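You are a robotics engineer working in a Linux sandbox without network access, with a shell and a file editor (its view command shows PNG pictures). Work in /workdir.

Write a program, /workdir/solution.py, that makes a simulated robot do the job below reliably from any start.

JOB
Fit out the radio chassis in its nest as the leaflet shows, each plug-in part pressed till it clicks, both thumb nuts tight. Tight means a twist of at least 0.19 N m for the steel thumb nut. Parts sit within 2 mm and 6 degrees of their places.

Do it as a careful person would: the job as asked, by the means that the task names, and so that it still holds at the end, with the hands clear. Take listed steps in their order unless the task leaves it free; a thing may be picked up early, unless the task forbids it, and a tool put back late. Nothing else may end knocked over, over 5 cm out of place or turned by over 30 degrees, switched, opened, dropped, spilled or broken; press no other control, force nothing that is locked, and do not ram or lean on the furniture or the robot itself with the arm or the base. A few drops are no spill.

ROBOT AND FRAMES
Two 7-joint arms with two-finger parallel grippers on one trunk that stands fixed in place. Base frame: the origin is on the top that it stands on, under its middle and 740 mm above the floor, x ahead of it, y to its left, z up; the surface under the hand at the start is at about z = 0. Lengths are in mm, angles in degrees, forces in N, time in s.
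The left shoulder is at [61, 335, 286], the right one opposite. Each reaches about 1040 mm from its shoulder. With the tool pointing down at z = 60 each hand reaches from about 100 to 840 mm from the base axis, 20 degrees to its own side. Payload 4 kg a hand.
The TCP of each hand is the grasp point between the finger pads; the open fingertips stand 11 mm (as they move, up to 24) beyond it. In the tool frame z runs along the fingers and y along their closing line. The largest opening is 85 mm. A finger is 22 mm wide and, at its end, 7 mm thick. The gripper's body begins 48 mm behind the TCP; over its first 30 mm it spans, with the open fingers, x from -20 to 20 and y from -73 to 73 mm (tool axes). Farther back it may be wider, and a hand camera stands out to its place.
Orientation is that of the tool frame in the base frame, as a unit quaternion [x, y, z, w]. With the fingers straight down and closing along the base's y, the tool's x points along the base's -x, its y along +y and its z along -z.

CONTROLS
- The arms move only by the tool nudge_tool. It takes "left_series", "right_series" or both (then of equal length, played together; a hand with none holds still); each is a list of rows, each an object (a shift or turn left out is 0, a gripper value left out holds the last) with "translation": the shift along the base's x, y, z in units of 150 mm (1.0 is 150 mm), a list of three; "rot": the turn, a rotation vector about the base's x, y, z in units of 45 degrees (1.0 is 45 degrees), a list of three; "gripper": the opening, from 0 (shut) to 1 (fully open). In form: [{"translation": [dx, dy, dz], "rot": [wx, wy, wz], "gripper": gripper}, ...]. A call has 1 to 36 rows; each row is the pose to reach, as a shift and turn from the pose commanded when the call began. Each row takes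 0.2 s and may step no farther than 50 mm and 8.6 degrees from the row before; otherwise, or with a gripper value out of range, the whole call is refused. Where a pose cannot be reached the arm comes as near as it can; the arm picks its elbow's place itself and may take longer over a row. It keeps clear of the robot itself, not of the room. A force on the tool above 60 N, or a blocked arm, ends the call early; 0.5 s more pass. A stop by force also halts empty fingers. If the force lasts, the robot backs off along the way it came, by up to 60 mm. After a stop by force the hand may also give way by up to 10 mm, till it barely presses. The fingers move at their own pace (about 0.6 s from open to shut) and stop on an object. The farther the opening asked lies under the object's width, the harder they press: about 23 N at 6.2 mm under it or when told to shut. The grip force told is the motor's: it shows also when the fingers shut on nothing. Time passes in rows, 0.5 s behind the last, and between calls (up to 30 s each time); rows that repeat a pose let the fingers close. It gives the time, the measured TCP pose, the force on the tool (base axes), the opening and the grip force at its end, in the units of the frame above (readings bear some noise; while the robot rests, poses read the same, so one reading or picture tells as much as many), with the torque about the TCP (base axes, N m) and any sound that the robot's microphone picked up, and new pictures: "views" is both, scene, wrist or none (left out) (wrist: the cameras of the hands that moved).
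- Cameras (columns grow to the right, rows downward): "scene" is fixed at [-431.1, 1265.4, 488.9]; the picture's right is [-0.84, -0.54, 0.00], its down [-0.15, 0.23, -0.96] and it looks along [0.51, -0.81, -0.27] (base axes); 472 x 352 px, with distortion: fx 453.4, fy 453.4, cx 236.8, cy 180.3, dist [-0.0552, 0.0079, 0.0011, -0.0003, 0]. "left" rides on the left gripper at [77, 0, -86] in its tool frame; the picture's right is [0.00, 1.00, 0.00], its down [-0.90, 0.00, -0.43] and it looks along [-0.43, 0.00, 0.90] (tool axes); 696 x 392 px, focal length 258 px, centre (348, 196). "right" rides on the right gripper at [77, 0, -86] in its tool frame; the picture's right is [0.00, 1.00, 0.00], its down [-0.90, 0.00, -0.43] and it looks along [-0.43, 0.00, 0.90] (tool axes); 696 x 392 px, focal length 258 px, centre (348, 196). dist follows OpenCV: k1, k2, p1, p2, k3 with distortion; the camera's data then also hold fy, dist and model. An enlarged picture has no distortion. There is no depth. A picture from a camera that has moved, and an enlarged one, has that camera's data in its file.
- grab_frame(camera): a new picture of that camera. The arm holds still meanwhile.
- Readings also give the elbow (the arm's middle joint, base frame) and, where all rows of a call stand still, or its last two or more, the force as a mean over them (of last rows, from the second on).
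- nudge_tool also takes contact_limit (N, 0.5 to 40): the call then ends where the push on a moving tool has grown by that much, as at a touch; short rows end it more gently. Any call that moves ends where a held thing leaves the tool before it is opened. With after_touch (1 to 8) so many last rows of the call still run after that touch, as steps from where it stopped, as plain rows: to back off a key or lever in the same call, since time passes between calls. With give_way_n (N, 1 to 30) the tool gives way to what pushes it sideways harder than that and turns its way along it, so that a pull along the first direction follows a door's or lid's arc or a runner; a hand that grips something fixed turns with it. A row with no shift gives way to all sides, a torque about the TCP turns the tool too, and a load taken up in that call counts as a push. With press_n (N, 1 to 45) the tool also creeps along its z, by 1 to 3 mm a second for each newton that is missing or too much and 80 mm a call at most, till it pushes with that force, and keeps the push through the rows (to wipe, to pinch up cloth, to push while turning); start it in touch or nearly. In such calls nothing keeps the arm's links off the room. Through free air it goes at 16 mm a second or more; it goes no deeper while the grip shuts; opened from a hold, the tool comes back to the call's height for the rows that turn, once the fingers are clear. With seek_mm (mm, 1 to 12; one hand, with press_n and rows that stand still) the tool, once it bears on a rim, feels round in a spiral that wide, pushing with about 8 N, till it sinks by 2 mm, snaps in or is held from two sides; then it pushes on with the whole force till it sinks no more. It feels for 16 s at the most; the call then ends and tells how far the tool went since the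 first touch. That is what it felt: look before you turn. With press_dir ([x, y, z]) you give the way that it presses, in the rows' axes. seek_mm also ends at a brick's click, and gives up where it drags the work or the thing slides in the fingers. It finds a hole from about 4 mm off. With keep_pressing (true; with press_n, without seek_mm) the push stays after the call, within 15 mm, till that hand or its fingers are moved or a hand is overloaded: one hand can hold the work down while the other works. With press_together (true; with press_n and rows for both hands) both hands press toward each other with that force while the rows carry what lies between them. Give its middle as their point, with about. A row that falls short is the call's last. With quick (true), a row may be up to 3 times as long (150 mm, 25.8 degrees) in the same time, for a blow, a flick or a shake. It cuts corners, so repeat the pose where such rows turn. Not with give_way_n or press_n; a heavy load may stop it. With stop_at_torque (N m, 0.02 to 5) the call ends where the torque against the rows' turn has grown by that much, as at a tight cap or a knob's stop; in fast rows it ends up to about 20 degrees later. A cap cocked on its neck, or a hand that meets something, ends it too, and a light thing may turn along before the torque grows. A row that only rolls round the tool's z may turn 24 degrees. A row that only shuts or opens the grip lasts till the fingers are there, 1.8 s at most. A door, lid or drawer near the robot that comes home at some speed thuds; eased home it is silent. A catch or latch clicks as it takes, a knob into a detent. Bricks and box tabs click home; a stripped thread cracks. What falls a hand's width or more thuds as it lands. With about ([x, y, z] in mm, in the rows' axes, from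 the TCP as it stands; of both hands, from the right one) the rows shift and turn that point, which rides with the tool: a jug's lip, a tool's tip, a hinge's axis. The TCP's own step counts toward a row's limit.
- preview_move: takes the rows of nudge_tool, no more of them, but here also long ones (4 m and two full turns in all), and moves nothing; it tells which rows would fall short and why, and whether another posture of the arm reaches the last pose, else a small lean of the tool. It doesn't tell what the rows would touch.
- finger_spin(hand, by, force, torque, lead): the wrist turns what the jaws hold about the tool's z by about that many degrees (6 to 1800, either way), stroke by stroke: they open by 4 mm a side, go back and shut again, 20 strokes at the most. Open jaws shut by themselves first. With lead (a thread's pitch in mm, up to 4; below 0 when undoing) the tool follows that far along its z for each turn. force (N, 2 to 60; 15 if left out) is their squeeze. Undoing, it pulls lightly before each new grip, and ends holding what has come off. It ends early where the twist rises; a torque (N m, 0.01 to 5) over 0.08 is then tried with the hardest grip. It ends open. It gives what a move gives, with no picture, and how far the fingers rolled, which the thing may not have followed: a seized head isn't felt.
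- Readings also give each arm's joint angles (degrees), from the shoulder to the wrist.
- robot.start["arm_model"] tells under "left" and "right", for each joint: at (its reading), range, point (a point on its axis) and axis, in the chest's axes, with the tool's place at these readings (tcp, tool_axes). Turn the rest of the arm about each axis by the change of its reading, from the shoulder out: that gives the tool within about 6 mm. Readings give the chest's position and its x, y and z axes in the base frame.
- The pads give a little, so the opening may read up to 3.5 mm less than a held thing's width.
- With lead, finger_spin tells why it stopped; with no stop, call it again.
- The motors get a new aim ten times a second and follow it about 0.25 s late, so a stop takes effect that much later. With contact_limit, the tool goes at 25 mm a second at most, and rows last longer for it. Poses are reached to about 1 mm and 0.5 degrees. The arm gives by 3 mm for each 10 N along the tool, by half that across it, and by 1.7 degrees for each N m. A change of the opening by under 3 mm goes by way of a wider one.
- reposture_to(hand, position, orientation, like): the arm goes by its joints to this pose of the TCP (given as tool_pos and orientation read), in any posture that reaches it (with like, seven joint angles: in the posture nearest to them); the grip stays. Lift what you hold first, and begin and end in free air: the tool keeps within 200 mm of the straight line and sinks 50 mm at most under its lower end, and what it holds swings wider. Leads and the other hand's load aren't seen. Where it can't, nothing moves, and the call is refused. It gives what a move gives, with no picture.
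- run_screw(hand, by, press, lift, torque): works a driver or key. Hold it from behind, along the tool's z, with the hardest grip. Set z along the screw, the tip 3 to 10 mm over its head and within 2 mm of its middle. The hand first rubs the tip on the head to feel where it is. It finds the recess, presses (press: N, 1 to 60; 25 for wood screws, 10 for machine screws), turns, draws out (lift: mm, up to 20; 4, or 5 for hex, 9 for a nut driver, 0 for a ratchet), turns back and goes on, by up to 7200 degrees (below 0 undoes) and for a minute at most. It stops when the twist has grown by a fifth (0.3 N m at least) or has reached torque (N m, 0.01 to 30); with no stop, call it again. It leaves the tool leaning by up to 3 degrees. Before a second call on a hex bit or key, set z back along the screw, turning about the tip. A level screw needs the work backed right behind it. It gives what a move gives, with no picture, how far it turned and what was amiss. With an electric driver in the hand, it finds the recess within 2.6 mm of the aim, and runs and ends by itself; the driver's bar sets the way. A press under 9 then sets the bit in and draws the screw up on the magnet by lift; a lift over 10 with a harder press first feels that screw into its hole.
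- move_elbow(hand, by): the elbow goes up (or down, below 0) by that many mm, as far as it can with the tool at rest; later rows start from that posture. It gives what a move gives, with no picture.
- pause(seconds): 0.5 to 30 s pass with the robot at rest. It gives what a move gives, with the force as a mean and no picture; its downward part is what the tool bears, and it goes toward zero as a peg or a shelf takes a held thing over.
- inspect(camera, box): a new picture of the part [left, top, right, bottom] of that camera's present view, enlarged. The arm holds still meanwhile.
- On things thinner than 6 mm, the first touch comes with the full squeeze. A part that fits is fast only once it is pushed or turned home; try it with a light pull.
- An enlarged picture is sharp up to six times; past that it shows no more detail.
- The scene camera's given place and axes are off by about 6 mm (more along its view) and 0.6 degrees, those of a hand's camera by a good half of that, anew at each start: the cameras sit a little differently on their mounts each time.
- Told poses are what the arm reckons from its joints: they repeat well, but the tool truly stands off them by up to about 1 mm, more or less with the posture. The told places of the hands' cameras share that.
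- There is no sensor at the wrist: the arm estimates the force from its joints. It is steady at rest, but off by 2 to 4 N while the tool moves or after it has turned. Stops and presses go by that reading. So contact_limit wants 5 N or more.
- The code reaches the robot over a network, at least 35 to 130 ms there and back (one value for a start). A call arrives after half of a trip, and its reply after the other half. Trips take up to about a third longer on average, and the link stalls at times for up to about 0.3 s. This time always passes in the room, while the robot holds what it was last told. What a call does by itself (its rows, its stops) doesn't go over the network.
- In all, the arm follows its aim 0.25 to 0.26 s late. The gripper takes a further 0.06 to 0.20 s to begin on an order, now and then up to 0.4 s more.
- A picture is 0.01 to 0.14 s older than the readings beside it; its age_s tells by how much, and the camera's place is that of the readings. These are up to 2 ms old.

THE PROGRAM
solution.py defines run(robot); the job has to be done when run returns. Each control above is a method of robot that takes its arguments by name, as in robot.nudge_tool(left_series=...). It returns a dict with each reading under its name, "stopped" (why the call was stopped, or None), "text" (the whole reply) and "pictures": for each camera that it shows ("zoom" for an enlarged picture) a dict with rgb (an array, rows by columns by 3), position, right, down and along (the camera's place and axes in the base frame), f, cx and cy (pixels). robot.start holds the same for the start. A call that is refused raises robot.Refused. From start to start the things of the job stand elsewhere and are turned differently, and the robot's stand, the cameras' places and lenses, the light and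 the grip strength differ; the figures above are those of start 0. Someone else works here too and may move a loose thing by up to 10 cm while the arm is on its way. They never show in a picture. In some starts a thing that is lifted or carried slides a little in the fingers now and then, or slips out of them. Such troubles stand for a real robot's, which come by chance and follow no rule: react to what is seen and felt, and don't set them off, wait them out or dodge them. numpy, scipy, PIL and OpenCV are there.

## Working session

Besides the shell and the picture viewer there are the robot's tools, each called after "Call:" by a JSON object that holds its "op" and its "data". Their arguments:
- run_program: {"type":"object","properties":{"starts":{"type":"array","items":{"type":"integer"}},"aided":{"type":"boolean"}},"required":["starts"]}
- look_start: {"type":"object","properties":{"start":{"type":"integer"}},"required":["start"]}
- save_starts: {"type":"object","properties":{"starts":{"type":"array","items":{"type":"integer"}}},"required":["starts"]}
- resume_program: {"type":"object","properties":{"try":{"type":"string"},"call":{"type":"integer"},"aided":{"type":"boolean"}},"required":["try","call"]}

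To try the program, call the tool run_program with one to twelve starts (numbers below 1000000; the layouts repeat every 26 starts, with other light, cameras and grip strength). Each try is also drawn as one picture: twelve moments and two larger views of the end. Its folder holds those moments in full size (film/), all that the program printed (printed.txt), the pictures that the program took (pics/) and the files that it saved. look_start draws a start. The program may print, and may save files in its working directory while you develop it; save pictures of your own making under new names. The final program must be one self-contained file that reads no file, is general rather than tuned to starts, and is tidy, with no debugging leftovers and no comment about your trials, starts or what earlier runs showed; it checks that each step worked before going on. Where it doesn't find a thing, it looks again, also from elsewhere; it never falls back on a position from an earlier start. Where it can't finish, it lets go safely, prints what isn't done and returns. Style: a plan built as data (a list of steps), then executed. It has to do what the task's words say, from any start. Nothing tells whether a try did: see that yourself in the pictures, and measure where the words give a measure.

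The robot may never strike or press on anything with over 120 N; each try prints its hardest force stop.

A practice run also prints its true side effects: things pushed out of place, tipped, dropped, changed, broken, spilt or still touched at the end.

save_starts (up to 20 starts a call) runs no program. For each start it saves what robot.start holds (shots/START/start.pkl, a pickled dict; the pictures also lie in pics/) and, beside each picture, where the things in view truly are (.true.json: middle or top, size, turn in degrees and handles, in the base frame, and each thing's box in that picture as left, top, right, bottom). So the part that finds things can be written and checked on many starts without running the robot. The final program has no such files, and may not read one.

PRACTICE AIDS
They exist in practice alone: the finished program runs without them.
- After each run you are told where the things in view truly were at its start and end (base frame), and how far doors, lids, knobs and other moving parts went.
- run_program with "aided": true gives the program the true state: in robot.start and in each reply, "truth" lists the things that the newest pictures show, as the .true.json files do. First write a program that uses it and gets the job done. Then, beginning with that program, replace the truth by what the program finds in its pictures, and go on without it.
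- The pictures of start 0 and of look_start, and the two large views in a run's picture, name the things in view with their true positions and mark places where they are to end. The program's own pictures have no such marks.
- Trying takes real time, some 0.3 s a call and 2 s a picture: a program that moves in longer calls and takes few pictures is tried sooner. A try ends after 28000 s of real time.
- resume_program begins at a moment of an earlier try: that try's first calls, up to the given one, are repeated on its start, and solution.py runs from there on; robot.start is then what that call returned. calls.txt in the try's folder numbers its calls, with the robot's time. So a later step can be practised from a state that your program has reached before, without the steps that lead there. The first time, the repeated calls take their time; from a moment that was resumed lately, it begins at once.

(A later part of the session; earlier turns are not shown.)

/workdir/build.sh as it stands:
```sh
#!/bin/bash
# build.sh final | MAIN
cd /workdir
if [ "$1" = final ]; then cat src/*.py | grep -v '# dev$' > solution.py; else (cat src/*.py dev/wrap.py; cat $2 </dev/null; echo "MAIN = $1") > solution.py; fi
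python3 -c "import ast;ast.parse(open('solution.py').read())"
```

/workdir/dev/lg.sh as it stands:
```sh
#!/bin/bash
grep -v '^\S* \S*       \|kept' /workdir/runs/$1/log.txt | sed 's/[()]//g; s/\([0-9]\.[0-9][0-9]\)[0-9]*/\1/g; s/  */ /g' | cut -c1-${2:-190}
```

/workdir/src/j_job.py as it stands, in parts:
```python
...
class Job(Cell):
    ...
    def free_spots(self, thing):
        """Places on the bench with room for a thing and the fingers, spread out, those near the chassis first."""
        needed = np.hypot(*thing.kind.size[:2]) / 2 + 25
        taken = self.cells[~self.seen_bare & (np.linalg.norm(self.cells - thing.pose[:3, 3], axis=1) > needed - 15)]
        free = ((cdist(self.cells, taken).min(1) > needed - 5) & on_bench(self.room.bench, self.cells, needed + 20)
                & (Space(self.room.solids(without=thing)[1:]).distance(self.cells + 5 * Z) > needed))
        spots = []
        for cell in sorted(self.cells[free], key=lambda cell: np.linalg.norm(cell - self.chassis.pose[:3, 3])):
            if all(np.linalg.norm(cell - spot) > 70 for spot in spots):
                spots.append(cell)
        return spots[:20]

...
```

```bash
cd /workdir; kill -- -$(cat /tmp/bash_jobs.1000/8ef3f3926e05/pid); dev/lg.sh ../../tmp/mock_024_start2 | head -70; wc -l /tmp/mock_024_start2/log.txt; tail -5 /tmp/mock_024_start2/log.txt | cut -c1-200
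```

```text
[4 #4] identify [282.95 153.71 10. ] ['chassis', 0.72]
[4 #4] scan ['green ma', 'brown po', 'grey spe', 'yellow p', 'silver t', 'blue wir', 'gold shi', 'black he', 'orange r', 'green bl', 'red blad', 'white sp', 'hold-dow', 'steel th']
[33 #16] calibrate [0. 0. 0.] [ 0.03 -0.07 0.02 0.18 0.21 0.54 0.08 -0.04 -0.02] 0.74
[33 #16] calibrate [-0. -0. -6.] [ 0.03 -0.07 0.02 0.18 0.21 6.54 0.08 -0.04 -0.02] 0.74
[33 #16] calibrate [0. 0. 6.] [ 0.03 -0.07 0.02 0.18 0.21 -5.46 0.08 -0.04 -0.02] 0.74
[33 #16] chassis [291.39 160.49 0. ] -89.86 [-0.28, 6.38]
[85 #29] calibrate [0. 0. 0.] [ 0.01 0. -0.01 -0.08 0.03 0.56 0.03 0.01 0.01] 0.74
[85 #29] calibrate [-0. -0. -6.] [ 0.01 0. -0.01 -0.08 0.03 6.56 0.03 0.01 0.01] 0.74
[85 #29] calibrate [0. 0. 6.] [ 0.01 0. -0.01 -0.08 0.03 -5.44 0.03 0.01 0.01] 0.74
[85 #29] chassis [291.39 160.48 0. ] -89.88 [6.40, -0.14]
[90 #33] identify [351.33 489.15 10. ] ['yellow p', 0.34, 'gold shi', 0.08]
[90 #33] scan ['green ma', 'brown po', 'grey spe', 'yellow p', 'silver t', 'blue wir', 'gold shi', 'black he', 'orange r', 'green bl', 'red blad', 'white sp', 'hold-dow', 'steel th']
[106 #38] scan ['green ma', 'brown po', 'grey spe', 'yellow p', 'silver t', 'blue wir', 'gold shi', 'black he', 'orange r', 'green bl', 'red blad', 'white sp', 'hold-dow', 'steel th']
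[123 #44] identify [158.56 112.78 10. ] ['silver t', 0.86, 'grey spe', 0.24, 'white sp', 0.09, 'steel th', 0.05]
[123 #45] identify [184.4 479.78 10. ] ['brown po', 0.83, 'orange r', 0.46]
[123 #46] identify [ 78.54 101.63 10. ] ['gold shi', 0.96, 'yellow p', 0.14]
[123 #47] identify [ 214.29 -103.46 10. ] ['orange r', 0.94, 'brown po', 0.34]
[123 #48] identify [146.05 568.72 10. ] ['grey spe', 0.88, 'black he', 0.22, 'silver t', 0.19, 'white sp', 0.11]
[123 #49] identify [116.12 -32.72 10. ] ['steel th', 0.63, 'grey spe', 0.1, 'white sp', 0.05]
[123 #50] identify [245.56 525.95 10. ] ['white sp', 0.85, 'grey spe', 0.24, 'silver t', 0.14, 'steel th', 0.04]
[123 #50] scan ['green ma', 'yellow p', 'blue wir', 'black he', 'orange r', 'green bl', 'red blad', 'white sp', 'hold-dow', 'steel th']
[132 #55] identify [381.35 -58.17 10. ] ['hold-dow', 0.27, 'grey spe', 0.06]
[132 #56] identify [ 519.39 -110.75 10. ] ['black he', 0.74]
[132 #57] identify [ 315.45 -145.73 10. ] ['blue wir', 0.82]
[132 #58] identify [438.67 59.83 10. ] ['red blad', 0.97]
[132 #59] identify [ 388.91 -258.31 10. ] ['orange r', 0.96, 'brown po', 0.24]
[132 #60] identify [ 468.62 -327.52 10. ] ['green bl', 0.98]
[132 #60] scan ['green ma', 'yellow p', 'white sp', 'hold-dow', 'steel th']
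[139 #63] scan ['green ma', 'yellow p', 'white sp', 'hold-dow', 'steel th']
[143 #66] scan ['green ma', 'yellow p', 'white sp', 'hold-dow', 'steel th']
[150 #70] identify [454.64 424.96 10. ] ['yellow p', 0.36]
[150 #70] scan ['green ma', 'yellow p', 'white sp', 'hold-dow', 'steel th']
[157 #74] identify [398.22 -59.84 10. ] ['hold-dow', 0.49, 'silver t', 0.16, 'steel th', 0.02]
[157 #75] identify [425.52 152.66 10. ] ['steel th', 0.66, 'grey spe', 0.09, 'white sp', 0.05]
[157 #75] scan ['green ma', 'yellow p', 'white sp']
[164 #78] scan ['green ma', 'yellow p', 'white sp']
[169 #81] scan ['green ma', 'yellow p', 'white sp']
[176 #84] scan ['green ma', 'yellow p', 'white sp']
[183 #87] scan ['green ma', 'yellow p', 'white sp']
[189 #90] scan ['green ma', 'yellow p', 'white sp']
[201 #93] scan ['green ma', 'yellow p', 'white sp']
[204 #96] scan ['green ma', 'yellow p', 'white sp']
[210 #99] scan ['green ma', 'yellow p', 'white sp']
[217 #102] scan ['green ma', 'yellow p', 'white sp']
[224 #105] scan ['green ma', 'yellow p', 'white sp']
[229 #108] scan ['green ma', 'yellow p', 'white sp']
[236 #111] scan ['green ma', 'yellow p', 'white sp']
[243 #114] scan ['green ma', 'yellow p', 'white sp']
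[248 #117] scan ['green ma', 'yellow p', 'white sp']
[255 #120] scan ['green ma', 'yellow p', 'white sp']
[260 #123] scan ['green ma', 'yellow p', 'white sp']
[275 #128] scan ['green ma', 'yellow p', 'white sp']
[279 #131] scan ['green ma', 'yellow p', 'white sp']
[302 #138] identify [288.95 380.33 10. ] ['green ma', 0.75, 'grey spe', 0.11, 'hold-dow', 0.09, 'steel th', 0.04]
[302 #139] identify [399.38 475.02 10. ] ['yellow p', 0.98, 'gold shi', 0.34]
[302 #140] identify [367.3 514.68 10. ] ['white sp', 0.84, 'grey spe', 0.48, 'silver t', 0.17, 'steel th', 0.04]
[302 #140] scan []
[302 #140] STEP board onto the studs, red ring over the red pin right pitch 8 8 cost 10 final True [289.54 379.27 15.03] [0. 0. 1.]
[320 #144] hover green main board 0.74 0.92 [ 1.54 2.6 -1.81] 0.11
[334 #151] in hand green main board [-0.3 0.09 0.52 -0.04 0.15 0.01] 0.72
[334 #151] slide [-0.3 0.09 0.52 -0.04 0.15 0.01]
[334 #151] SLID
[344 #156] thread on 0, 0 0.2 [-0.03 -0.01]
[347 #159] board seated [-0.19 -0.05 19.38] [-0.03 0.01 0. ] 0.81
[347 #159] STEP brown power connector into its socket left pitch 16 16 cost 25 final True [186.15 479.01 0. ] [0. 0. 1.]
[356 #162] hover brown power connector 0.38 1.0 [-0.17 0.14 0. ] 0.02
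[361 #166] in hand brown power connector [-0.02 -0.02 0.22 -0.01 -0.11 0. ] 0.95
[377 #172] in hand brown power connector [-0.13 -0.05 0.31 -0.03 -0.13 -0.02] 0.98
[377 #172] slide [-0.11 -0.04 0.09 -0.02 -0.03 -0.02]
[377 #172] board [ 0.36 0.13 -0.88] 0.51
1052 /tmp/mock_024_start2/log.txt
[1858 #1050] identify [249.31 537.85  10.  ] [('gold shi', (0.07)), ('grey spe', (0.06)), ('grey spe', (0.05)), ('grey spe', (0.05))]
[1858 #1050]    kept 223_blob
[1858 #1050] scan ['grey spe', 'yellow p', 'white sp', 'hold-dow', 'steel th']
[1862 #1051]       l repos [-40  26   0  66   0  88 160] -> [443.0, 651.4, 340.0] w 40.0 F [0, 0, 0] [-40  26   0  66   0  88 160]  
[1863 #1053] scan ['grey spe', 'yellow p', 'white sp', 'hold-dow', 'steel th']
```

```bash
cd /workdir; dev/lg.sh ../../tmp/mock_024_start2 150 | sed -n 71,400p | grep -v 'identify\|scan' | head -80
```

```text
[386 #175] plug 0, 0 9 0.9 [0.01 0.01] ['snap', 'snap']
[389 #178] seated brown power connector 0.36 0.93 ['snap', 'snap']
[389 #178] STEP grey speaker connector into its socket left pitch 0 0 cost 11 final True [148.29 567.35 0. ] [0. 0. 1.]
[398 #181] hover grey speaker connector 0.15 0.14 [-0.15 0.09 0. ] 0.12
[398 #181] TROUBLE the grey speaker connector is no longer where it was
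[766 #406] STEP grey speaker connector into its socket left pitch 8 8 cost 13 final True [147.22 566.65 0. ] [0. 0. 1.]
[775 #409] hover grey speaker connector 0.19 0.24 [0.93 0.78 0. ] 0.02
[775 #409] TROUBLE the grey speaker connector is no longer where it was
[1175 #652] STEP grey speaker connector into its socket left pitch 45 45 cost 21 final False [147.23 566.66 24. ] [-0. -0. -1.]
[1200 #658] hover grey speaker connector 0.0 0.0 [0.82 0.78 0. ] 0.01
[1200 #658] TROUBLE the grey speaker connector is no longer where it was
[1522 #844] likes [[0., 0., 1.], 0.97, -0.00, [-0., -0., -1.], 0.98, None]
[1522 #844] examine grey speaker connector 4 views 0.97 [-0., -0., -1.], [148.07, 567.49, 12. ] was [-0. -0. -1.] [147.23 566.66 12. ]
[1522 #844] STEP grey speaker connector into its socket left pitch 54 36 cost 23 final False [148.07 567.49 24. ] [-0. -0. -1.]
[1545 #848] hover grey speaker connector 0.0 0.0 [-0.02 -0.06 0. ] 0.08
[1545 #848] TROUBLE the grey speaker connector is no longer where it was
```

```bash
cd /workdir && sed -i 's/cdist(self.cells, taken).min(1) >/cdist(self.cells, taken).min(1, initial=np.inf) >/' src/j_job.py && ./build.sh plain_run && cp solution.py /tmp/sol_a.py && cd dev && time SRC=/tmp/sol_a.py timeout 500 python3 blind.py 024_start2 024_start10; ./lg.sh ../../tmp/blind_024_start10 | grep 'STEP\|TROUB\|troub\|Error\|File' | head -60
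```

```text
== 024_start2
All parts are fitted and both thumb nuts are tight.
robot time 974.6010999545014 real 12 cpu 14
not in place: []
== 024_start10
All parts are fitted and both thumb nuts are tight.
robot time 1106.6027784228663 real 19 cpu 36
not in place: []
[975 #258] STEP board onto the studs, red ring over the red pin right pitch 0 0 cost 4 final True [188.77 234.48 13.45] [0. 0. 1.]
[51 #276] STEP brown power connector into its socket right pitch 0 0 cost 2 final True [284.78 259.15 0. ] [0. 0. 1.]
[82 #289] STEP grey speaker connector into its socket right pitch 0 0 cost 2 final True [334.21 257.77 0. ] [0. 0. 1.]
[113 #302] STEP yellow phone connector into its socket right pitch 0 0 cost 16 final True [175.39 341.62 0. ] [0. 0. 1.]
[153 #316] STEP silver tuner into its socket right pitch 0 0 cost 3 final True [ 261.67 -118.7 0. ] [0. 0. 1.]
[180 #329] STEP blue wireless module into its socket right pitch 0 0 cost 3 final True [ 489.86 -315.72 0. ] [0. 0. 1.]
[217 #344] STEP gold shield can into its socket right pitch 40 40 cost 56 final False [ -16.72 -409.18 0. ] [0. 0. 1.]
[217 #344] travel trouble 50 there is no free way for the arm
[217 #344] travel trouble 200 there is no free way for the arm
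[217 #344] TROUBLE there is no free way for the arm
[220 #348] STEP gold shield can into its socket right pitch 40 40 cost 54 final False [ -16.72 -409.18 0. ] [0. 0. 1.]
[272 #366] STEP gold shield can into its socket right pitch 0 0 cost 4 final True [200. 160. 0.] [0. 0. 1.]
[303 #379] STEP black heat sink into its socket left pitch 0 0 cost 9 final True [ 124.43 -189.52 0. ] [0. 0. 1.]
[356 #395] STEP orange relay into its socket left pitch 0 0 cost 3 final True [ 340.59 -206.56 0. ] [0. 0. 1.]
[387 #408] STEP orange relay into its socket left pitch 16 16 cost 32 final True [ 29.17 -251.81 0. ] [0. 0. 1.]
[425 #423] STEP green blade fuse into its socket left pitch 8 8 cost 11 final True [ 4.91 -75.1 0. ] [0. 0. 1.]
[452 #436] STEP red blade fuse into its socket left pitch 8 8 cost 10 final True [ 244.72 -371.2 0. ] [0. 0. 1.]
[489 #450] STEP first spacer onto its stud right pitch 0 0 cost 2 final True [335.42 112.99 0. ] [0. 0. 1.]
[531 #467] STEP second spacer onto its stud right pitch 0 0 cost 5 final True [343.16 315.02 0. ] [0. 0. 1.]
[568 #482] STEP bridge onto the spacers left pitch 0 0 cost 3 final True [ 269.69 -245.44 0. ] [0. 0. 1.]
[610 #499] STEP first thumb nut tight left pitch 0 0 cost 34 final True [ 134.47 -250.28 0. ] [0. 0. 1.]
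[843 #521] STEP second thumb nut tight right pitch 30 30 cost 36 final False [ 217.37 -513.18 0. ] [0. 0. 1.]
[882 #537] STEP second thumb nut tight right pitch 0 0 cost 2 final True [200. 160. 0.] [0. 0. 1.]
real	0m31.819s
user	0m34.625s
sys	0m1.561s
```

```bash
cd /workdir/dev && (for a in 3 6 7 9 11 14 15 16 21 25; do SRC=/tmp/sol_a.py timeout 600 python3 blind.py 024_start$a; cp /tmp/blind_024_start$a/log.txt /tmp/blind_up_$a.txt; done; for a in 2 3 9 10 14 16; do FALL=$a SRC=/tmp/sol_a.py timeout 900 python3 blind.py 024_start$a; done) > /tmp/blind.out 2>&1 &
```

```text
(no output)
```

Call:
{"op": "run_program", "data": {"starts": [104,105,106,108,113,114,118,120,125,129,126,107], "aided": true}}

```text
start 104: the program ran to its end; ended at 878 s after 491 calls; force stops 0; side effects: none; picture: runs/025_start104/film.png
truly, at the start (base frame, mm): green main board middle [275.0, 349.0, 24.0], turned -14.0 degrees; white spacer middle [429.0, 195.0, 16.0], turned 52.0 degrees; white spacer middle [427.0, 317.0, 16.0], turned -9.0 degrees; hold-down bridge middle [365.0, -30.0, 8.0], turned 12.0 degrees; brown power connector middle [482.0, 457.0, 12.0], turned 123.0 degrees; grey speaker connector middle [577.0, 477.0, 12.0], turned 27.0 degrees; yellow phone connector middle [325.0, 542.0, 12.0], turned -85.0 degrees; silver tuner middle [163.0, 17.0, 15.0], turned 127.0 degrees; blue wireless module middle [280.0, 36.0, 15.0], turned -54.0 degrees; orange relay middle [175.0, -109.0, 11.0], turned 96.0 degrees; orange relay middle [499.0, -301.0, 11.0], turned -111.0 degrees; red blade fuse middle [481.0, -195.0, 10.0], turned 114.0 degrees; steel thumb nut middle [442.0, 89.0, 9.0], turned -176.0 degrees; steel thumb nut middle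 [485.0, -72.0, 9.0], turned -1.0 degrees; leaflet middle [610.0, 206.0, 133.0], turned -94.0 degrees
truly, at the end (base frame, mm): green main board middle [292.0, 159.0, 32.0], turned -90.0 degrees; white spacer middle [292.0, 232.0, 38.0], turned 52.0 degrees; white spacer middle [292.0, 88.0, 38.0], turned -10.0 degrees; hold-down bridge middle [292.0, 160.0, 61.0], turned 90.0 degrees; brown power connector middle [342.0, 205.0, 34.0], turned 89.0 degrees; grey speaker connector middle [342.0, 157.0, 35.0], turned -90.0 degrees; yellow phone connector middle [342.0, 113.0, 34.0], turned -91.0 degrees; silver tuner middle [292.0, 193.0, 37.0], turned 89.0 degrees; blue wireless module middle [291.0, 122.0, 37.0], turned -90.0 degrees; black heat sink middle [245.0, 215.0, 35.0], turned 90.0 degrees; gold shield can middle [245.0, 173.0, 30.0], turned -90.0 degrees; orange relay middle [245.0, 119.0, 33.0], turned 89.0 degrees; orange relay middle [245.0, 143.0, 33.0], turned 0.0 degrees; red blade fuse middle [236.0, 92.0, 31.0], turned 90.0 degrees; steel thumb nut middle [442.0, 89.0, 9.0], turned -176.0 degrees; steel thumb nut middle [485.0, -72.0, 9.0], turned -1.0 degrees
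Stopped: the hold-down bridge does not lie right down. Not done: bridge onto the spacers; first thumb nut tight; second thumb nut tight
robot time 877.5 real 877 cpu 78

start 105: the program ran to its end; ended at 2603 s after 1416 calls; force stops 0; side effects: none; picture: runs/025_start105/film.png
truly, at the start (base frame, mm): green main board middle [292.0, 382.0, 24.0], turned -90.0 degrees; white spacer middle [398.0, 206.0, 16.0], turned -45.0 degrees; white spacer middle [142.0, 314.0, 16.0], turned 118.0 degrees; hold-down bridge middle [355.0, -6.0, 8.0], turned 57.0 degrees; brown power connector middle [438.0, 514.0, 12.0], turned 165.0 degrees; yellow phone connector middle [316.0, 543.0, 12.0], turned -50.0 degrees; silver tuner middle [400.0, -349.0, 15.0], turned 82.0 degrees; blue wireless module middle [547.0, -40.0, 15.0], turned 112.0 degrees; black heat sink middle [526.0, -181.0, 13.0], turned 53.0 degrees; gold shield can middle [456.0, -59.0, 8.0], turned -85.0 degrees; orange relay middle [253.0, -148.0, 11.0], turned 19.0 degrees; orange relay middle [385.0, -256.0, 11.0], turned -78.0 degrees; red blade fuse middle [184.0, 11.0, 10.0], turned 52.0 degrees; green blade fuse middle [247.0, -86.0, 10.0], turned 30.0 degrees; steel thumb nut middle [150.0, -333.0, 9.0], turned -136.0 degrees; steel thumb nut middle [393.0, -170.0, 9.0], turned -5.0 degrees
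truly, at the end (base frame, mm): green main board middle [292.0, 160.0, 32.0], turned -90.0 degrees; white spacer middle [292.0, 232.0, 38.0], turned -46.0 degrees; white spacer middle [291.0, 88.0, 38.0], turned 112.0 degrees; hold-down bridge middle [292.0, 160.0, 61.0], turned 90.0 degrees; brown power connector middle [342.0, 206.0, 34.0], turned 89.0 degrees; grey speaker connector middle [342.0, 158.0, 34.0], turned 90.0 degrees; yellow phone connector middle [342.0, 114.0, 34.0], turned -90.0 degrees; silver tuner middle [292.0, 194.0, 37.0], turned 89.0 degrees; blue wireless module middle [292.0, 124.0, 37.0], turned 88.0 degrees; black heat sink middle [245.0, 217.0, 35.0], turned -91.0 degrees; gold shield can middle [245.0, 175.0, 30.0], turned 89.0 degrees; orange relay middle [245.0, 121.0, 33.0], turned 0.0 degrees; orange relay middle [245.0, 145.0, 34.0], turned -1.0 degrees; red blade fuse middle [236.0, 94.0, 31.0], turned 90.0 degrees; green blade fuse middle [261.0, 94.0, 31.0], turned 90.0 degrees; steel thumb nut middle [182.0, 184.0, 9.0], turned 0.0 degrees
CRASH AssertionError('time cap')
robot time 2603.0 real 2490 cpu 578

start 106: the program ran to its end; ended at 1266 s after 509 calls; force stops 0; side effects: none; picture: runs/025_start106/film.png
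truly, at the start (base frame, mm): green main board middle [292.0, 382.0, 24.0], turned -90.0 degrees; white spacer middle [366.0, 507.0, 16.0], turned -83.0 degrees; white spacer middle [248.0, 523.0, 16.0], turned 107.0 degrees; hold-down bridge middle [389.0, -57.0, 8.0], turned -3.0 degrees; brown power connector middle [184.0, 479.0, 12.0], turned 9.0 degrees; grey speaker connector middle [145.0, 567.0, 12.0], turned 116.0 degrees; yellow phone connector middle [400.0, 470.0, 12.0], turned 179.0 degrees; blue wireless module middle [318.0, -152.0, 15.0], turned -135.0 degrees; black heat sink middle [518.0, -115.0, 13.0], turned -134.0 degrees; orange relay middle [391.0, -261.0, 11.0], turned -89.0 degrees; orange relay middle [216.0, -100.0, 11.0], turned -1.0 degrees; red blade fuse middle [442.0, 57.0, 10.0], turned 165.0 degrees; green blade fuse middle [471.0, -331.0, 10.0], turned -62.0 degrees; steel thumb nut middle [430.0, 150.0, 9.0], turned -73.0 degrees; leaflet middle [606.0, 189.0, 133.0], turned -96.0 degrees
truly, at the end (base frame, mm): green main board middle [292.0, 160.0, 32.0], turned -90.0 degrees; white spacer middle [292.0, 232.0, 37.0], turned -83.0 degrees; white spacer middle [292.0, 88.0, 37.0], turned -15.0 degrees; hold-down bridge middle [292.0, 160.0, 61.0], turned 90.0 degrees; brown power connector middle [342.0, 206.0, 34.0], turned -91.0 degrees; grey speaker connector middle [342.0, 158.0, 34.0], turned 90.0 degrees; yellow phone connector middle [342.0, 114.0, 34.0], turned 90.0 degrees; silver tuner middle [292.0, 194.0, 37.0], turned 90.0 degrees; blue wireless module middle [292.0, 124.0, 37.0], turned -90.0 degrees; black heat sink middle [245.0, 217.0, 35.0], turned -90.0 degrees; gold shield can middle [245.0, 175.0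, 30.0], turned 90.0 degrees; orange relay middle [245.0, 144.0, 33.0], turned -90.0 degrees; orange relay middle [245.0, 121.0, 33.0], turned 0.0 degrees; red blade fuse middle [236.0, 94.0, 31.0], turned 90.0 degrees; green blade fuse middle [262.0, 94.0, 31.0], turned -90.0 degrees; steel thumb nut middle [292.0, 232.0, 66.0], turned -75.0 degrees
All parts are fitted and both thumb nuts are tight.
robot time 1266.2 real 1094 cpu 67

start 108: the program ran to its end; ended at 2405 s after 1147 calls; force stops 0; side effects: none; picture: runs/025_start108/film.png
truly, at the start (base frame, mm): green main board middle [222.0, 71.0, 24.0], turned 93.0 degrees; white spacer middle [63.0, 200.0, 16.0], turned 66.0 degrees; white spacer middle [327.0, 102.0, 16.0], turned 164.0 degrees; hold-down bridge middle [341.0, -87.0, 8.0], turned -95.0 degrees; brown power connector middle [70.0, 108.0, 12.0], turned -120.0 degrees; grey speaker connector middle [231.0, 391.0, 12.0], turned 152.0 degrees; yellow phone connector middle [73.0, 254.0, 12.0], turned -69.0 degrees; silver tuner middle [338.0, -211.0, 15.0], turned -120.0 degrees; blue wireless module middle [150.0, -505.0, 15.0], turned 94.0 degrees; black heat sink middle [344.0, -448.0, 13.0], turned 138.0 degrees; gold shield can middle [287.0, -308.0, 8.0], turned -32.0 degrees; orange relay middle [-39.0, -257.0, 11.0], turned 12.0 degrees; orange relay middle [211.0, -293.0, 11.0], turned 82.0 degrees; red blade fuse middle [168.0, -333.0, 10.0], turned -54.0 degrees; green blade fuse middle [278.0, -345.0, 10.0], turned -25.0 degrees; steel thumb nut middle [220.0, -341.0, 9.0], turned -41.0 degrees
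truly, at the end (base frame, mm): green main board middle [192.0, -140.0, 32.0], turned -90.0 degrees; white spacer middle [192.0, -212.0, 37.0], turned 156.0 degrees; white spacer middle [192.0, -68.0, 37.0], turned 133.0 degrees; hold-down bridge middle [192.0, -140.0, 61.0], turned -90.0 degrees; brown power connector middle [242.0, -94.0, 34.0], turned -90.0 degrees; grey speaker connector middle [242.0, -142.0, 34.0], turned 90.0 degrees; yellow phone connector middle [242.0, -187.0, 35.0], turned -90.0 degrees; silver tuner middle [192.0, -106.0, 37.0], turned -90.0 degrees; blue wireless module middle [192.0, -178.0, 37.0], turned -90.0 degrees; black heat sink middle [145.0, -85.0, 35.0], turned 90.0 degrees; gold shield can middle [145.0, -127.0, 30.0], turned -90.0 degrees; orange relay middle [145.0, -181.0, 33.0], turned 0.0 degrees; orange relay middle [145.0, -157.0, 34.0], turned 90.0 degrees; red blade fuse middle [136.0, -208.0, 31.0], turned -91.0 degrees; green blade fuse middle [162.0, -208.0, 31.0], turned -90.0 degrees; steel thumb nut middle [192.0, -68.0, 66.0], turned -71.0 degrees
All parts are fitted and both thumb nuts are tight.
robot time 2404.8 real 2022 cpu 210

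start 113: the program ran to its end; ended at 2078 s after 973 calls; force stops 0; side effects: none; picture: runs/025_start113/film.png
truly, at the start (base frame, mm): green main board middle [206.0, 48.0, 23.0], turned 2.0 degrees; white spacer middle [-42.0, 175.0, 16.0], turned -62.0 degrees; white spacer middle [14.0, 109.0, 16.0], turned 57.0 degrees; hold-down bridge middle [225.0, -294.0, 8.0], turned -150.0 degrees; brown power connector middle [343.0, 294.0, 12.0], turned 95.0 degrees; grey speaker connector middle [273.0, 158.0, 12.0], turned -108.0 degrees; yellow phone connector middle [185.0, 373.0, 12.0], turned 101.0 degrees; silver tuner middle [16.0, -195.0, 15.0], turned -70.0 degrees; blue wireless module middle [216.0, -386.0, 15.0], turned -68.0 degrees; black heat sink middle [325.0, -550.0, 13.0], turned -90.0 degrees; gold shield can middle [144.0, -407.0, 8.0], turned -17.0 degrees; orange relay middle [324.0, -217.0, 11.0], turned 25.0 degrees; orange relay middle [335.0, -275.0, 11.0], turned 35.0 degrees; red blade fuse middle [268.0, -402.0, 10.0], turned -99.0 degrees; steel thumb nut middle [454.0, -482.0, 9.0], turned -62.0 degrees; steel thumb nut middle [201.0, -497.0, 9.0], turned -63.0 degrees
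truly, at the end (base frame, mm): green main board middle [192.0, -140.0, 32.0], turned -90.0 degrees; white spacer middle [192.0, -213.0, 37.0], turned -4.0 degrees; white spacer middle [192.0, -68.0, 37.0], turned 21.0 degrees; hold-down bridge middle [192.0, -141.0, 61.0], turned -90.0 degrees; brown power connector middle [242.0, -94.0, 34.0], turned 91.0 degrees; grey speaker connector middle [242.0, -142.0, 34.0], turned -90.0 degrees; yellow phone connector middle [242.0, -186.0, 34.0], turned -90.0 degrees; silver tuner middle [192.0, -106.0, 37.0], turned 90.0 degrees; blue wireless module middle [192.0, -177.0, 37.0], turned -90.0 degrees; black heat sink middle [145.0, -84.0, 35.0], turned -90.0 degrees; gold shield can middle [145.0, -126.0, 30.0], turned -90.0 degrees; orange relay middle [145.0, -156.0, 33.0], turned 0.0 degrees; orange relay middle [145.0, -180.0, 33.0], turned 0.0 degrees; red blade fuse middle [136.0, -207.0, 31.0], turned -90.0 degrees; green blade fuse middle [163.0, -207.0, 31.0], turned -90.0 degrees; steel thumb nut middle [192.0, -68.0, 66.0], turned -62.0 degrees
All parts are fitted and both thumb nuts are tight.
robot time 2077.9 real 1839 cpu 98

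start 114: the program ran to its end; ended at 2089 s after 970 calls; force stops 0; side effects: none; picture: runs/025_start114/film.png
truly, at the start (base frame, mm): green main board middle [192.0, 232.0, 24.0], turned -90.0 degrees; white spacer middle [337.0, 109.0, 16.0], turned 178.0 degrees; white spacer middle [343.0, 315.0, 16.0], turned -72.0 degrees; hold-down bridge middle [269.0, -248.0, 8.0], turned 97.0 degrees; brown power connector middle [288.0, 255.0, 12.0], turned 93.0 degrees; grey speaker connector middle [337.0, 253.0, 12.0], turned -147.0 degrees; yellow phone connector middle [175.0, 342.0, 12.0], turned 26.0 degrees; silver tuner middle [263.0, -119.0, 15.0], turned -125.0 degrees; blue wireless module middle [489.0, -321.0, 15.0], turned -154.0 degrees; black heat sink middle [124.0, -191.0, 13.0], turned -27.0 degrees; gold shield can middle [-17.0, -409.0, 8.0], turned 162.0 degrees; orange relay middle [30.0, -252.0, 11.0], turned -122.0 degrees; orange relay middle [340.0, -210.0, 11.0], turned 142.0 degrees; steel thumb nut middle [215.0, -514.0, 9.0], turned 92.0 degrees; steel thumb nut middle [133.0, -252.0, 9.0], turned 133.0 degrees; leaflet middle [513.0, 30.0, 133.0], turned -94.0 degrees
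truly, at the end (base frame, mm): green main board middle [192.0, 10.0, 32.0], turned -90.0 degrees; white spacer middle [192.0, 82.0, 37.0], turned -153.0 degrees; white spacer middle [192.0, -63.0, 37.0], turned -132.0 degrees; hold-down bridge middle [192.0, 10.0, 61.0], turned 90.0 degrees; brown power connector middle [242.0, 56.0, 34.0], turned 90.0 degrees; grey speaker connector middle [242.0, 8.0, 34.0], turned -90.0 degrees; yellow phone connector middle [242.0, -36.0, 34.0], turned -91.0 degrees; silver tuner middle [192.0, 44.0, 37.0], turned -90.0 degrees; blue wireless module middle [192.0, -27.0, 37.0], turned -90.0 degrees; black heat sink middle [145.0, 67.0, 35.0], turned -90.0 degrees; gold shield can middle [145.0, 25.0, 30.0], turned 90.0 degrees; orange relay middle [145.0, -29.0, 33.0], turned -1.0 degrees; orange relay middle [145.0, -5.0, 33.0], turned 179.0 degrees; red blade fuse middle [135.0, -56.0, 31.0], turned 90.0 degrees; green blade fuse middle [161.0, -57.0, 31.0], turned 90.0 degrees; steel thumb nut middle [192.0, -62.0, 66.0], turned 44.0 degrees
All parts are fitted and both thumb nuts are tight.
robot time 2088.8 real 1808 cpu 149

start 118: the program ran to its end; ended at 363 s after 272 calls; force stops 0; side effects: none; picture: runs/025_start118/film.png
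truly, at the start (base frame, mm): green main board middle [100.0, 130.0, 12.0], turned -19.0 degrees; white spacer middle [-170.0, 129.0, 16.0], turned -11.0 degrees; hold-down bridge middle [255.0, -541.0, 8.0], turned 135.0 degrees; grey speaker connector middle [-26.0, -180.0, 12.0], turned -23.0 degrees; yellow phone connector middle [47.0, -203.0, 12.0], turned 147.0 degrees; silver tuner middle [423.0, -303.0, 15.0], turned 110.0 degrees; blue wireless module middle [366.0, -405.0, 15.0], turned -141.0 degrees; black heat sink middle [681.0, -404.0, 13.0], turned -75.0 degrees; gold shield can middle [608.0, -467.0, 8.0], turned 69.0 degrees; orange relay middle [381.0, -464.0, 11.0], turned 148.0 degrees; orange relay middle [385.0, -151.0, 11.0], turned 171.0 degrees; red blade fuse middle [536.0, -337.0, 10.0], turned 54.0 degrees; green blade fuse middle [417.0, -508.0, 10.0], turned -77.0 degrees; steel thumb nut middle [383.0, -332.0, 9.0], turned -61.0 degrees; steel thumb nut middle [577.0, -597.0, 9.0], turned -13.0 degrees; leaflet middle [496.0, -56.0, 133.0], turned -39.0 degrees
truly, at the end (base frame, mm): green main board middle [235.0, -247.0, 32.0], turned -45.0 degrees; white spacer middle [-170.0, 129.0, 16.0], turned -11.0 degrees; white spacer middle [-64.0, -249.0, 16.0], turned -95.0 degrees; hold-down bridge middle [255.0, -541.0, 8.0], turned 135.0 degrees; brown power connector middle [-78.0, 53.0, 12.0], turned -160.0 degrees; grey speaker connector middle [-26.0, -180.0, 12.0], turned -23.0 degrees; yellow phone connector middle [47.0, -203.0, 12.0], turned 147.0 degrees; silver tuner middle [423.0, -303.0, 15.0], turned 110.0 degrees; blue wireless module middle [366.0, -405.0, 15.0], turned -141.0 degrees; black heat sink middle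 [681.0, -404.0, 13.0], turned -75.0 degrees; gold shield can middle [608.0, -467.0, 8.0], turned 69.0 degrees; orange relay middle [385.0, -151.0, 11.0], turned 171.0 degrees; steel thumb nut middle [383.0, -332.0, 9.0], turned -61.0 degrees; steel thumb nut middle [577.0, -597.0, 9.0], turned -13.0 degrees
Stopped: the brown power connector is out of reach. Not done: brown power connector into its socket; grey speaker connector into its socket; yellow phone connector into its socket; silver tuner into its socket; blue wireless module into its socket; gold shield can into its socket; black heat sink into its socket; orange relay into its socket; orange relay into its socket; green blade fuse into its socket; red blade fuse into its socket; first spacer onto its stud; second spacer onto its stud; bridge onto the spacers; first thumb nut tight; second thumb nut tight
robot time 362.5 real 612 cpu 112

start 120: the program ran to its end; ended at 1591 s after 663 calls; force stops 0; side effects: none; picture: runs/025_start120/film.png
truly, at the start (base frame, mm): green main board middle [197.0, -16.0, 23.0], turned -115.0 degrees; white spacer middle [-2.0, -143.0, 16.0], turned 71.0 degrees; white spacer middle [-47.0, -135.0, 16.0], turned 4.0 degrees; hold-down bridge middle [350.0, -530.0, 8.0], turned -76.0 degrees; brown power connector middle [436.0, -72.0, 12.0], turned -34.0 degrees; grey speaker connector middle [54.0, 138.0, 12.0], turned -27.0 degrees; yellow phone connector middle [194.0, 162.0, 12.0], turned -176.0 degrees; silver tuner middle [591.0, -297.0, 15.0], turned 77.0 degrees; blue wireless module middle [630.0, -412.0, 15.0], turned -42.0 degrees; black heat sink middle [449.0, -346.0, 13.0], turned 169.0 degrees; gold shield can middle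 [276.0, -358.0, 8.0], turned -40.0 degrees; orange relay middle [380.0, -66.0, 11.0], turned 127.0 degrees; orange relay middle [715.0, -417.0, 11.0], turned -95.0 degrees; red blade fuse middle [223.0, -297.0, 10.0], turned -110.0 degrees; green blade fuse middle [537.0, -314.0, 10.0], turned 31.0 degrees; steel thumb nut middle [397.0, -425.0, 9.0], turned 100.0 degrees
truly, at the end (base frame, mm): green main board middle [306.0, -176.0, 32.0], turned -45.0 degrees; white spacer middle [255.0, -125.0, 37.0], turned 115.0 degrees; white spacer middle [356.0, -227.0, 37.0], turned 37.0 degrees; hold-down bridge middle [305.0, -175.0, 61.0], turned -45.0 degrees; brown power connector middle [308.0, -108.0, 35.0], turned -45.0 degrees; grey speaker connector middle [342.0, -142.0, 34.0], turned -44.0 degrees; yellow phone connector middle [374.0, -173.0, 34.0], turned 137.0 degrees; blue wireless module middle [332.0, -202.0, 37.0], turned -45.0 degrees; black heat sink middle [233.0, -170.0, 35.0], turned 136.0 degrees; gold shield can middle [263.0, -199.0, 30.0], turned -45.0 degrees; orange relay middle [284.0, -220.0, 33.0], turned 135.0 degrees; orange relay middle [301.0, -237.0, 33.0], turned -45.0 degrees; red blade fuse middle [314.0, -263.0, 31.0], turned -45.0 degrees; green blade fuse middle [332.0, -244.0, 31.0], turned -45.0 degrees; steel thumb nut middle [255.0, -124.0, 66.0], turned 114.0 degrees; steel thumb nut middle [356.0, -226.0, 66.0], turned 121.0 degrees
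All parts are fitted and both thumb nuts are tight.
robot time 1591.1 real 1599 cpu 208

start 125: the program ran to its end; ended at 1162 s after 678 calls; force stops 0; side effects: none; picture: runs/025_start125/film.png
truly, at the start (base frame, mm): green main board middle [360.0, 376.0, 12.0], turned -178.0 degrees; white spacer middle [339.0, 184.0, 16.0], turned -2.0 degrees; white spacer middle [278.0, 478.0, 16.0], turned 113.0 degrees; hold-down bridge middle [312.0, -154.0, 8.0], turned 100.0 degrees; brown power connector middle [331.0, 82.0, 12.0], turned 37.0 degrees; grey speaker connector middle [329.0, 543.0, 12.0], turned 98.0 degrees; yellow phone connector middle [291.0, 197.0, 12.0], turned -179.0 degrees; silver tuner middle [198.0, -118.0, 15.0], turned 7.0 degrees; blue wireless module middle [119.0, -204.0, 15.0], turned 15.0 degrees; black heat sink middle [71.0, -72.0, 13.0], turned -123.0 degrees; gold shield can middle [400.0, -194.0, 8.0], turned -120.0 degrees; orange relay middle [258.0, -130.0, 11.0], turned 162.0 degrees; orange relay middle [222.0, -235.0, 11.0], turned -62.0 degrees; steel thumb nut middle [267.0, -461.0, 9.0], turned -135.0 degrees; steel thumb nut middle [56.0, -156.0, 9.0], turned 37.0 degrees; leaflet middle [496.0, 75.0, 133.0], turned -92.0 degrees
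truly, at the end (base frame, mm): green main board middle [191.0, 61.0, 32.0], turned -90.0 degrees; white spacer middle [192.0, 132.0, 38.0], turned 27.0 degrees; white spacer middle [192.0, -12.0, 38.0], turned -37.0 degrees; hold-down bridge middle [192.0, 60.0, 61.0], turned 90.0 degrees; brown power connector middle [242.0, 106.0, 34.0], turned 90.0 degrees; grey speaker connector middle [241.0, 58.0, 34.0], turned 90.0 degrees; yellow phone connector middle [241.0, 14.0, 34.0], turned 90.0 degrees; silver tuner middle [192.0, 95.0, 37.0], turned 90.0 degrees; blue wireless module middle [191.0, 24.0, 37.0], turned 90.0 degrees; black heat sink middle [145.0, 117.0, 35.0], turned -90.0 degrees; gold shield can middle [144.0, 75.0, 30.0], turned 90.0 degrees; orange relay middle [144.0, 44.0, 34.0], turned -180.0 degrees; orange relay middle [145.0, 21.0, 33.0], turned -90.0 degrees; red blade fuse middle [135.0, -6.0, 31.0], turned 90.0 degrees; green blade fuse middle [161.0, -7.0, 31.0], turned -90.0 degrees; steel thumb nut middle [267.0, -461.0, 9.0], turned -135.0 degrees
Stopped: the hand did not reach its place: None. Not done: first thumb nut tight; second thumb nut tight
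robot time 1162.1 real 1164 cpu 129

start 129: the program ran to its end; ended at 735 s after 394 calls; force stops 0; side effects: none; picture: runs/025_start129/film.png
truly, at the start (base frame, mm): green main board middle [264.0, 184.0, 22.0], turned 93.0 degrees; white spacer middle [128.0, 289.0, 16.0], turned 119.0 degrees; white spacer middle [153.0, 337.0, 16.0], turned -113.0 degrees; hold-down bridge middle [254.0, -188.0, 8.0], turned 18.0 degrees; brown power connector middle [275.0, 317.0, 12.0], turned 19.0 degrees; grey speaker connector middle [355.0, 359.0, 12.0], turned -34.0 degrees; yellow phone connector middle [193.0, 341.0, 12.0], turned 159.0 degrees; silver tuner middle [167.0, -377.0, 15.0], turned -112.0 degrees; blue wireless module middle [60.0, -86.0, 15.0], turned 12.0 degrees; black heat sink middle [408.0, -458.0, 13.0], turned -104.0 degrees; gold shield can middle [333.0, -337.0, 8.0], turned 156.0 degrees; orange relay middle [342.0, 8.0, 11.0], turned -16.0 degrees; orange relay middle [13.0, -500.0, 11.0], turned 135.0 degrees; green blade fuse middle [338.0, -284.0, 10.0], turned -92.0 degrees; steel thumb nut middle [359.0, -417.0, 9.0], turned 1.0 degrees; leaflet middle [498.0, -21.0, 133.0], turned -98.0 degrees
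truly, at the end (base frame, mm): green main board middle [192.0, -39.0, 32.0], turned -90.0 degrees; white spacer middle [128.0, 289.0, 16.0], turned 119.0 degrees; white spacer middle [153.0, 337.0, 16.0], turned -113.0 degrees; hold-down bridge middle [254.0, -188.0, 8.0], turned 18.0 degrees; brown power connector middle [242.0, 6.0, 34.0], turned 90.0 degrees; grey speaker connector middle [242.0, -42.0, 34.0], turned -90.0 degrees; yellow phone connector middle [242.0, -86.0, 34.0], turned 90.0 degrees; silver tuner middle [192.0, -5.0, 37.0], turned -90.0 degrees; blue wireless module middle [192.0, -77.0, 37.0], turned -90.0 degrees; black heat sink middle [145.0, 17.0, 35.0], turned -90.0 degrees; gold shield can middle [145.0, -25.0, 30.0], turned 90.0 degrees; orange relay middle [145.0, -56.0, 33.0], turned 0.0 degrees; orange relay middle [13.0, -500.0, 11.0], turned 135.0 degrees; red blade fuse middle [185.0, -258.0, 10.0], turned 116.0 degrees; green blade fuse middle [338.0, -284.0, 10.0], turned -92.0 degrees; steel thumb nut middle [223.0, -520.0, 9.0], turned -87.0 degrees
Stopped: there is no free way for the arm. Not done: orange relay into its socket; green blade fuse into its socket; red blade fuse into its socket; first spacer onto its stud; second spacer onto its stud; bridge onto the spacers; first thumb nut tight; second thumb nut tight
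robot time 735.0 real 747 cpu 96

start 126: the program ran to its end; ended at 1407 s after 617 calls; force stops 0; side effects: none; picture: runs/025_start126/film.png
truly, at the start (base frame, mm): green main board middle [245.0, 353.0, 24.0], turned 3.0 degrees; white spacer middle [226.0, 518.0, 16.0], turned -27.0 degrees; white spacer middle [418.0, 444.0, 16.0], turned -111.0 degrees; hold-down bridge middle [150.0, -80.0, 8.0], turned 153.0 degrees; brown power connector middle [369.0, 414.0, 12.0], turned -140.0 degrees; grey speaker connector middle [365.0, 262.0, 12.0], turned -55.0 degrees; yellow phone connector middle [284.0, 493.0, 12.0], turned -64.0 degrees; silver tuner middle [39.0, -124.0, 15.0], turned -88.0 degrees; blue wireless module middle [260.0, -51.0, 15.0], turned 87.0 degrees; black heat sink middle [395.0, 37.0, 13.0], turned 108.0 degrees; gold shield can middle [380.0, -148.0, 8.0], turned -35.0 degrees; orange relay middle [122.0, -155.0, 11.0], turned 111.0 degrees; orange relay middle [340.0, -363.0, 11.0], turned -136.0 degrees; red blade fuse middle [-8.0, -152.0, 10.0], turned -39.0 degrees; green blade fuse middle [109.0, -258.0, 10.0], turned -10.0 degrees; steel thumb nut middle [354.0, -312.0, 9.0], turned 56.0 degrees
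truly, at the end (base frame, mm): green main board middle [242.0, 111.0, 32.0], turned -90.0 degrees; white spacer middle [242.0, 38.0, 37.0], turned -148.0 degrees; white spacer middle [242.0, 182.0, 37.0], turned -112.0 degrees; hold-down bridge middle [242.0, 109.0, 61.0], turned -90.0 degrees; brown power connector middle [292.0, 156.0, 35.0], turned 90.0 degrees; yellow phone connector middle [291.0, 64.0, 34.0], turned -90.0 degrees; silver tuner middle [242.0, 145.0, 37.0], turned -91.0 degrees; blue wireless module middle [241.0, 74.0, 37.0], turned 89.0 degrees; black heat sink middle [195.0, 167.0, 35.0], turned -90.0 degrees; gold shield can middle [195.0, 125.0, 30.0], turned -90.0 degrees; orange relay middle [194.0, 70.0, 34.0], turned 180.0 degrees; orange relay middle [195.0, 96.0, 34.0], turned -90.0 degrees; red blade fuse middle [185.0, 44.0, 31.0], turned -90.0 degrees; green blade fuse middle [211.0, 43.0, 31.0], turned -90.0 degrees; steel thumb nut middle [242.0, 182.0, 66.0], turned 58.0 degrees; steel thumb nut middle [242.0, 38.0, 66.0], turned 121.0 degrees
All parts are fitted and both thumb nuts are tight.
robot time 1407.2 real 1269 cpu 108

start 107: the program ran to its end; ended at 445 s after 311 calls; force stops 0; side effects: none; picture: runs/025_start107/film.png
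truly, at the start (base frame, mm): green main board middle [292.0, 354.0, 24.0], turned 170.0 degrees; white spacer middle [140.0, 264.0, 16.0], turned 170.0 degrees; white spacer middle [481.0, 475.0, 16.0], turned 169.0 degrees; hold-down bridge middle [288.0, -385.0, 8.0], turned -168.0 degrees; grey speaker connector middle [243.0, 570.0, 12.0], turned 74.0 degrees; yellow phone connector middle [157.0, 341.0, 12.0], turned -3.0 degrees; silver tuner middle [411.0, -6.0, 15.0], turned 92.0 degrees; blue wireless module middle [325.0, -201.0, 15.0], turned -123.0 degrees; black heat sink middle [371.0, -136.0, 13.0], turned -140.0 degrees; gold shield can middle [372.0, 90.0, 8.0], turned 33.0 degrees; orange relay middle [263.0, -92.0, 11.0], turned -174.0 degrees; orange relay middle [66.0, -32.0, 11.0], turned 85.0 degrees; steel thumb nut middle [152.0, -207.0, 9.0], turned 33.0 degrees; steel thumb nut middle [296.0, -135.0, 9.0], turned 127.0 degrees; leaflet middle [558.0, 179.0, 133.0], turned -86.0 degrees
truly, at the end (base frame, mm): green main board middle [242.0, 110.0, 32.0], turned -90.0 degrees; white spacer middle [140.0, 264.0, 16.0], turned 170.0 degrees; white spacer middle [481.0, 475.0, 16.0], turned 169.0 degrees; hold-down bridge middle [288.0, -385.0, 8.0], turned -168.0 degrees; brown power connector middle [292.0, 156.0, 34.0], turned 89.0 degrees; grey speaker connector middle [292.0, 108.0, 34.0], turned -90.0 degrees; yellow phone connector middle [157.0, 341.0, 12.0], turned -3.0 degrees; silver tuner middle [411.0, -6.0, 15.0], turned 92.0 degrees; blue wireless module middle [325.0, -201.0, 15.0], turned -123.0 degrees; black heat sink middle [371.0, -136.0, 13.0], turned -140.0 degrees; gold shield can middle [372.0, 90.0, 8.0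], turned 33.0 degrees; orange relay middle [66.0, -32.0, 11.0], turned 85.0 degrees; steel thumb nut middle [296.0, -135.0, 9.0], turned 127.0 degrees; leaflet middle [558.0, 179.0, 133.0], turned -86.0 degrees
Stopped: the hand did not reach its place: None. Not done: yellow phone connector into its socket; silver tuner into its socket; blue wireless module into its socket; gold shield can into its socket; black heat sink into its socket; orange relay into its socket; orange relay into its socket; green blade fuse into its socket; red blade fuse into its socket; first spacer onto its stud; second spacer onto its stud; bridge onto the spacers; first thumb nut tight; second thumb nut tight
robot time 445.1 real 458 cpu 49
```

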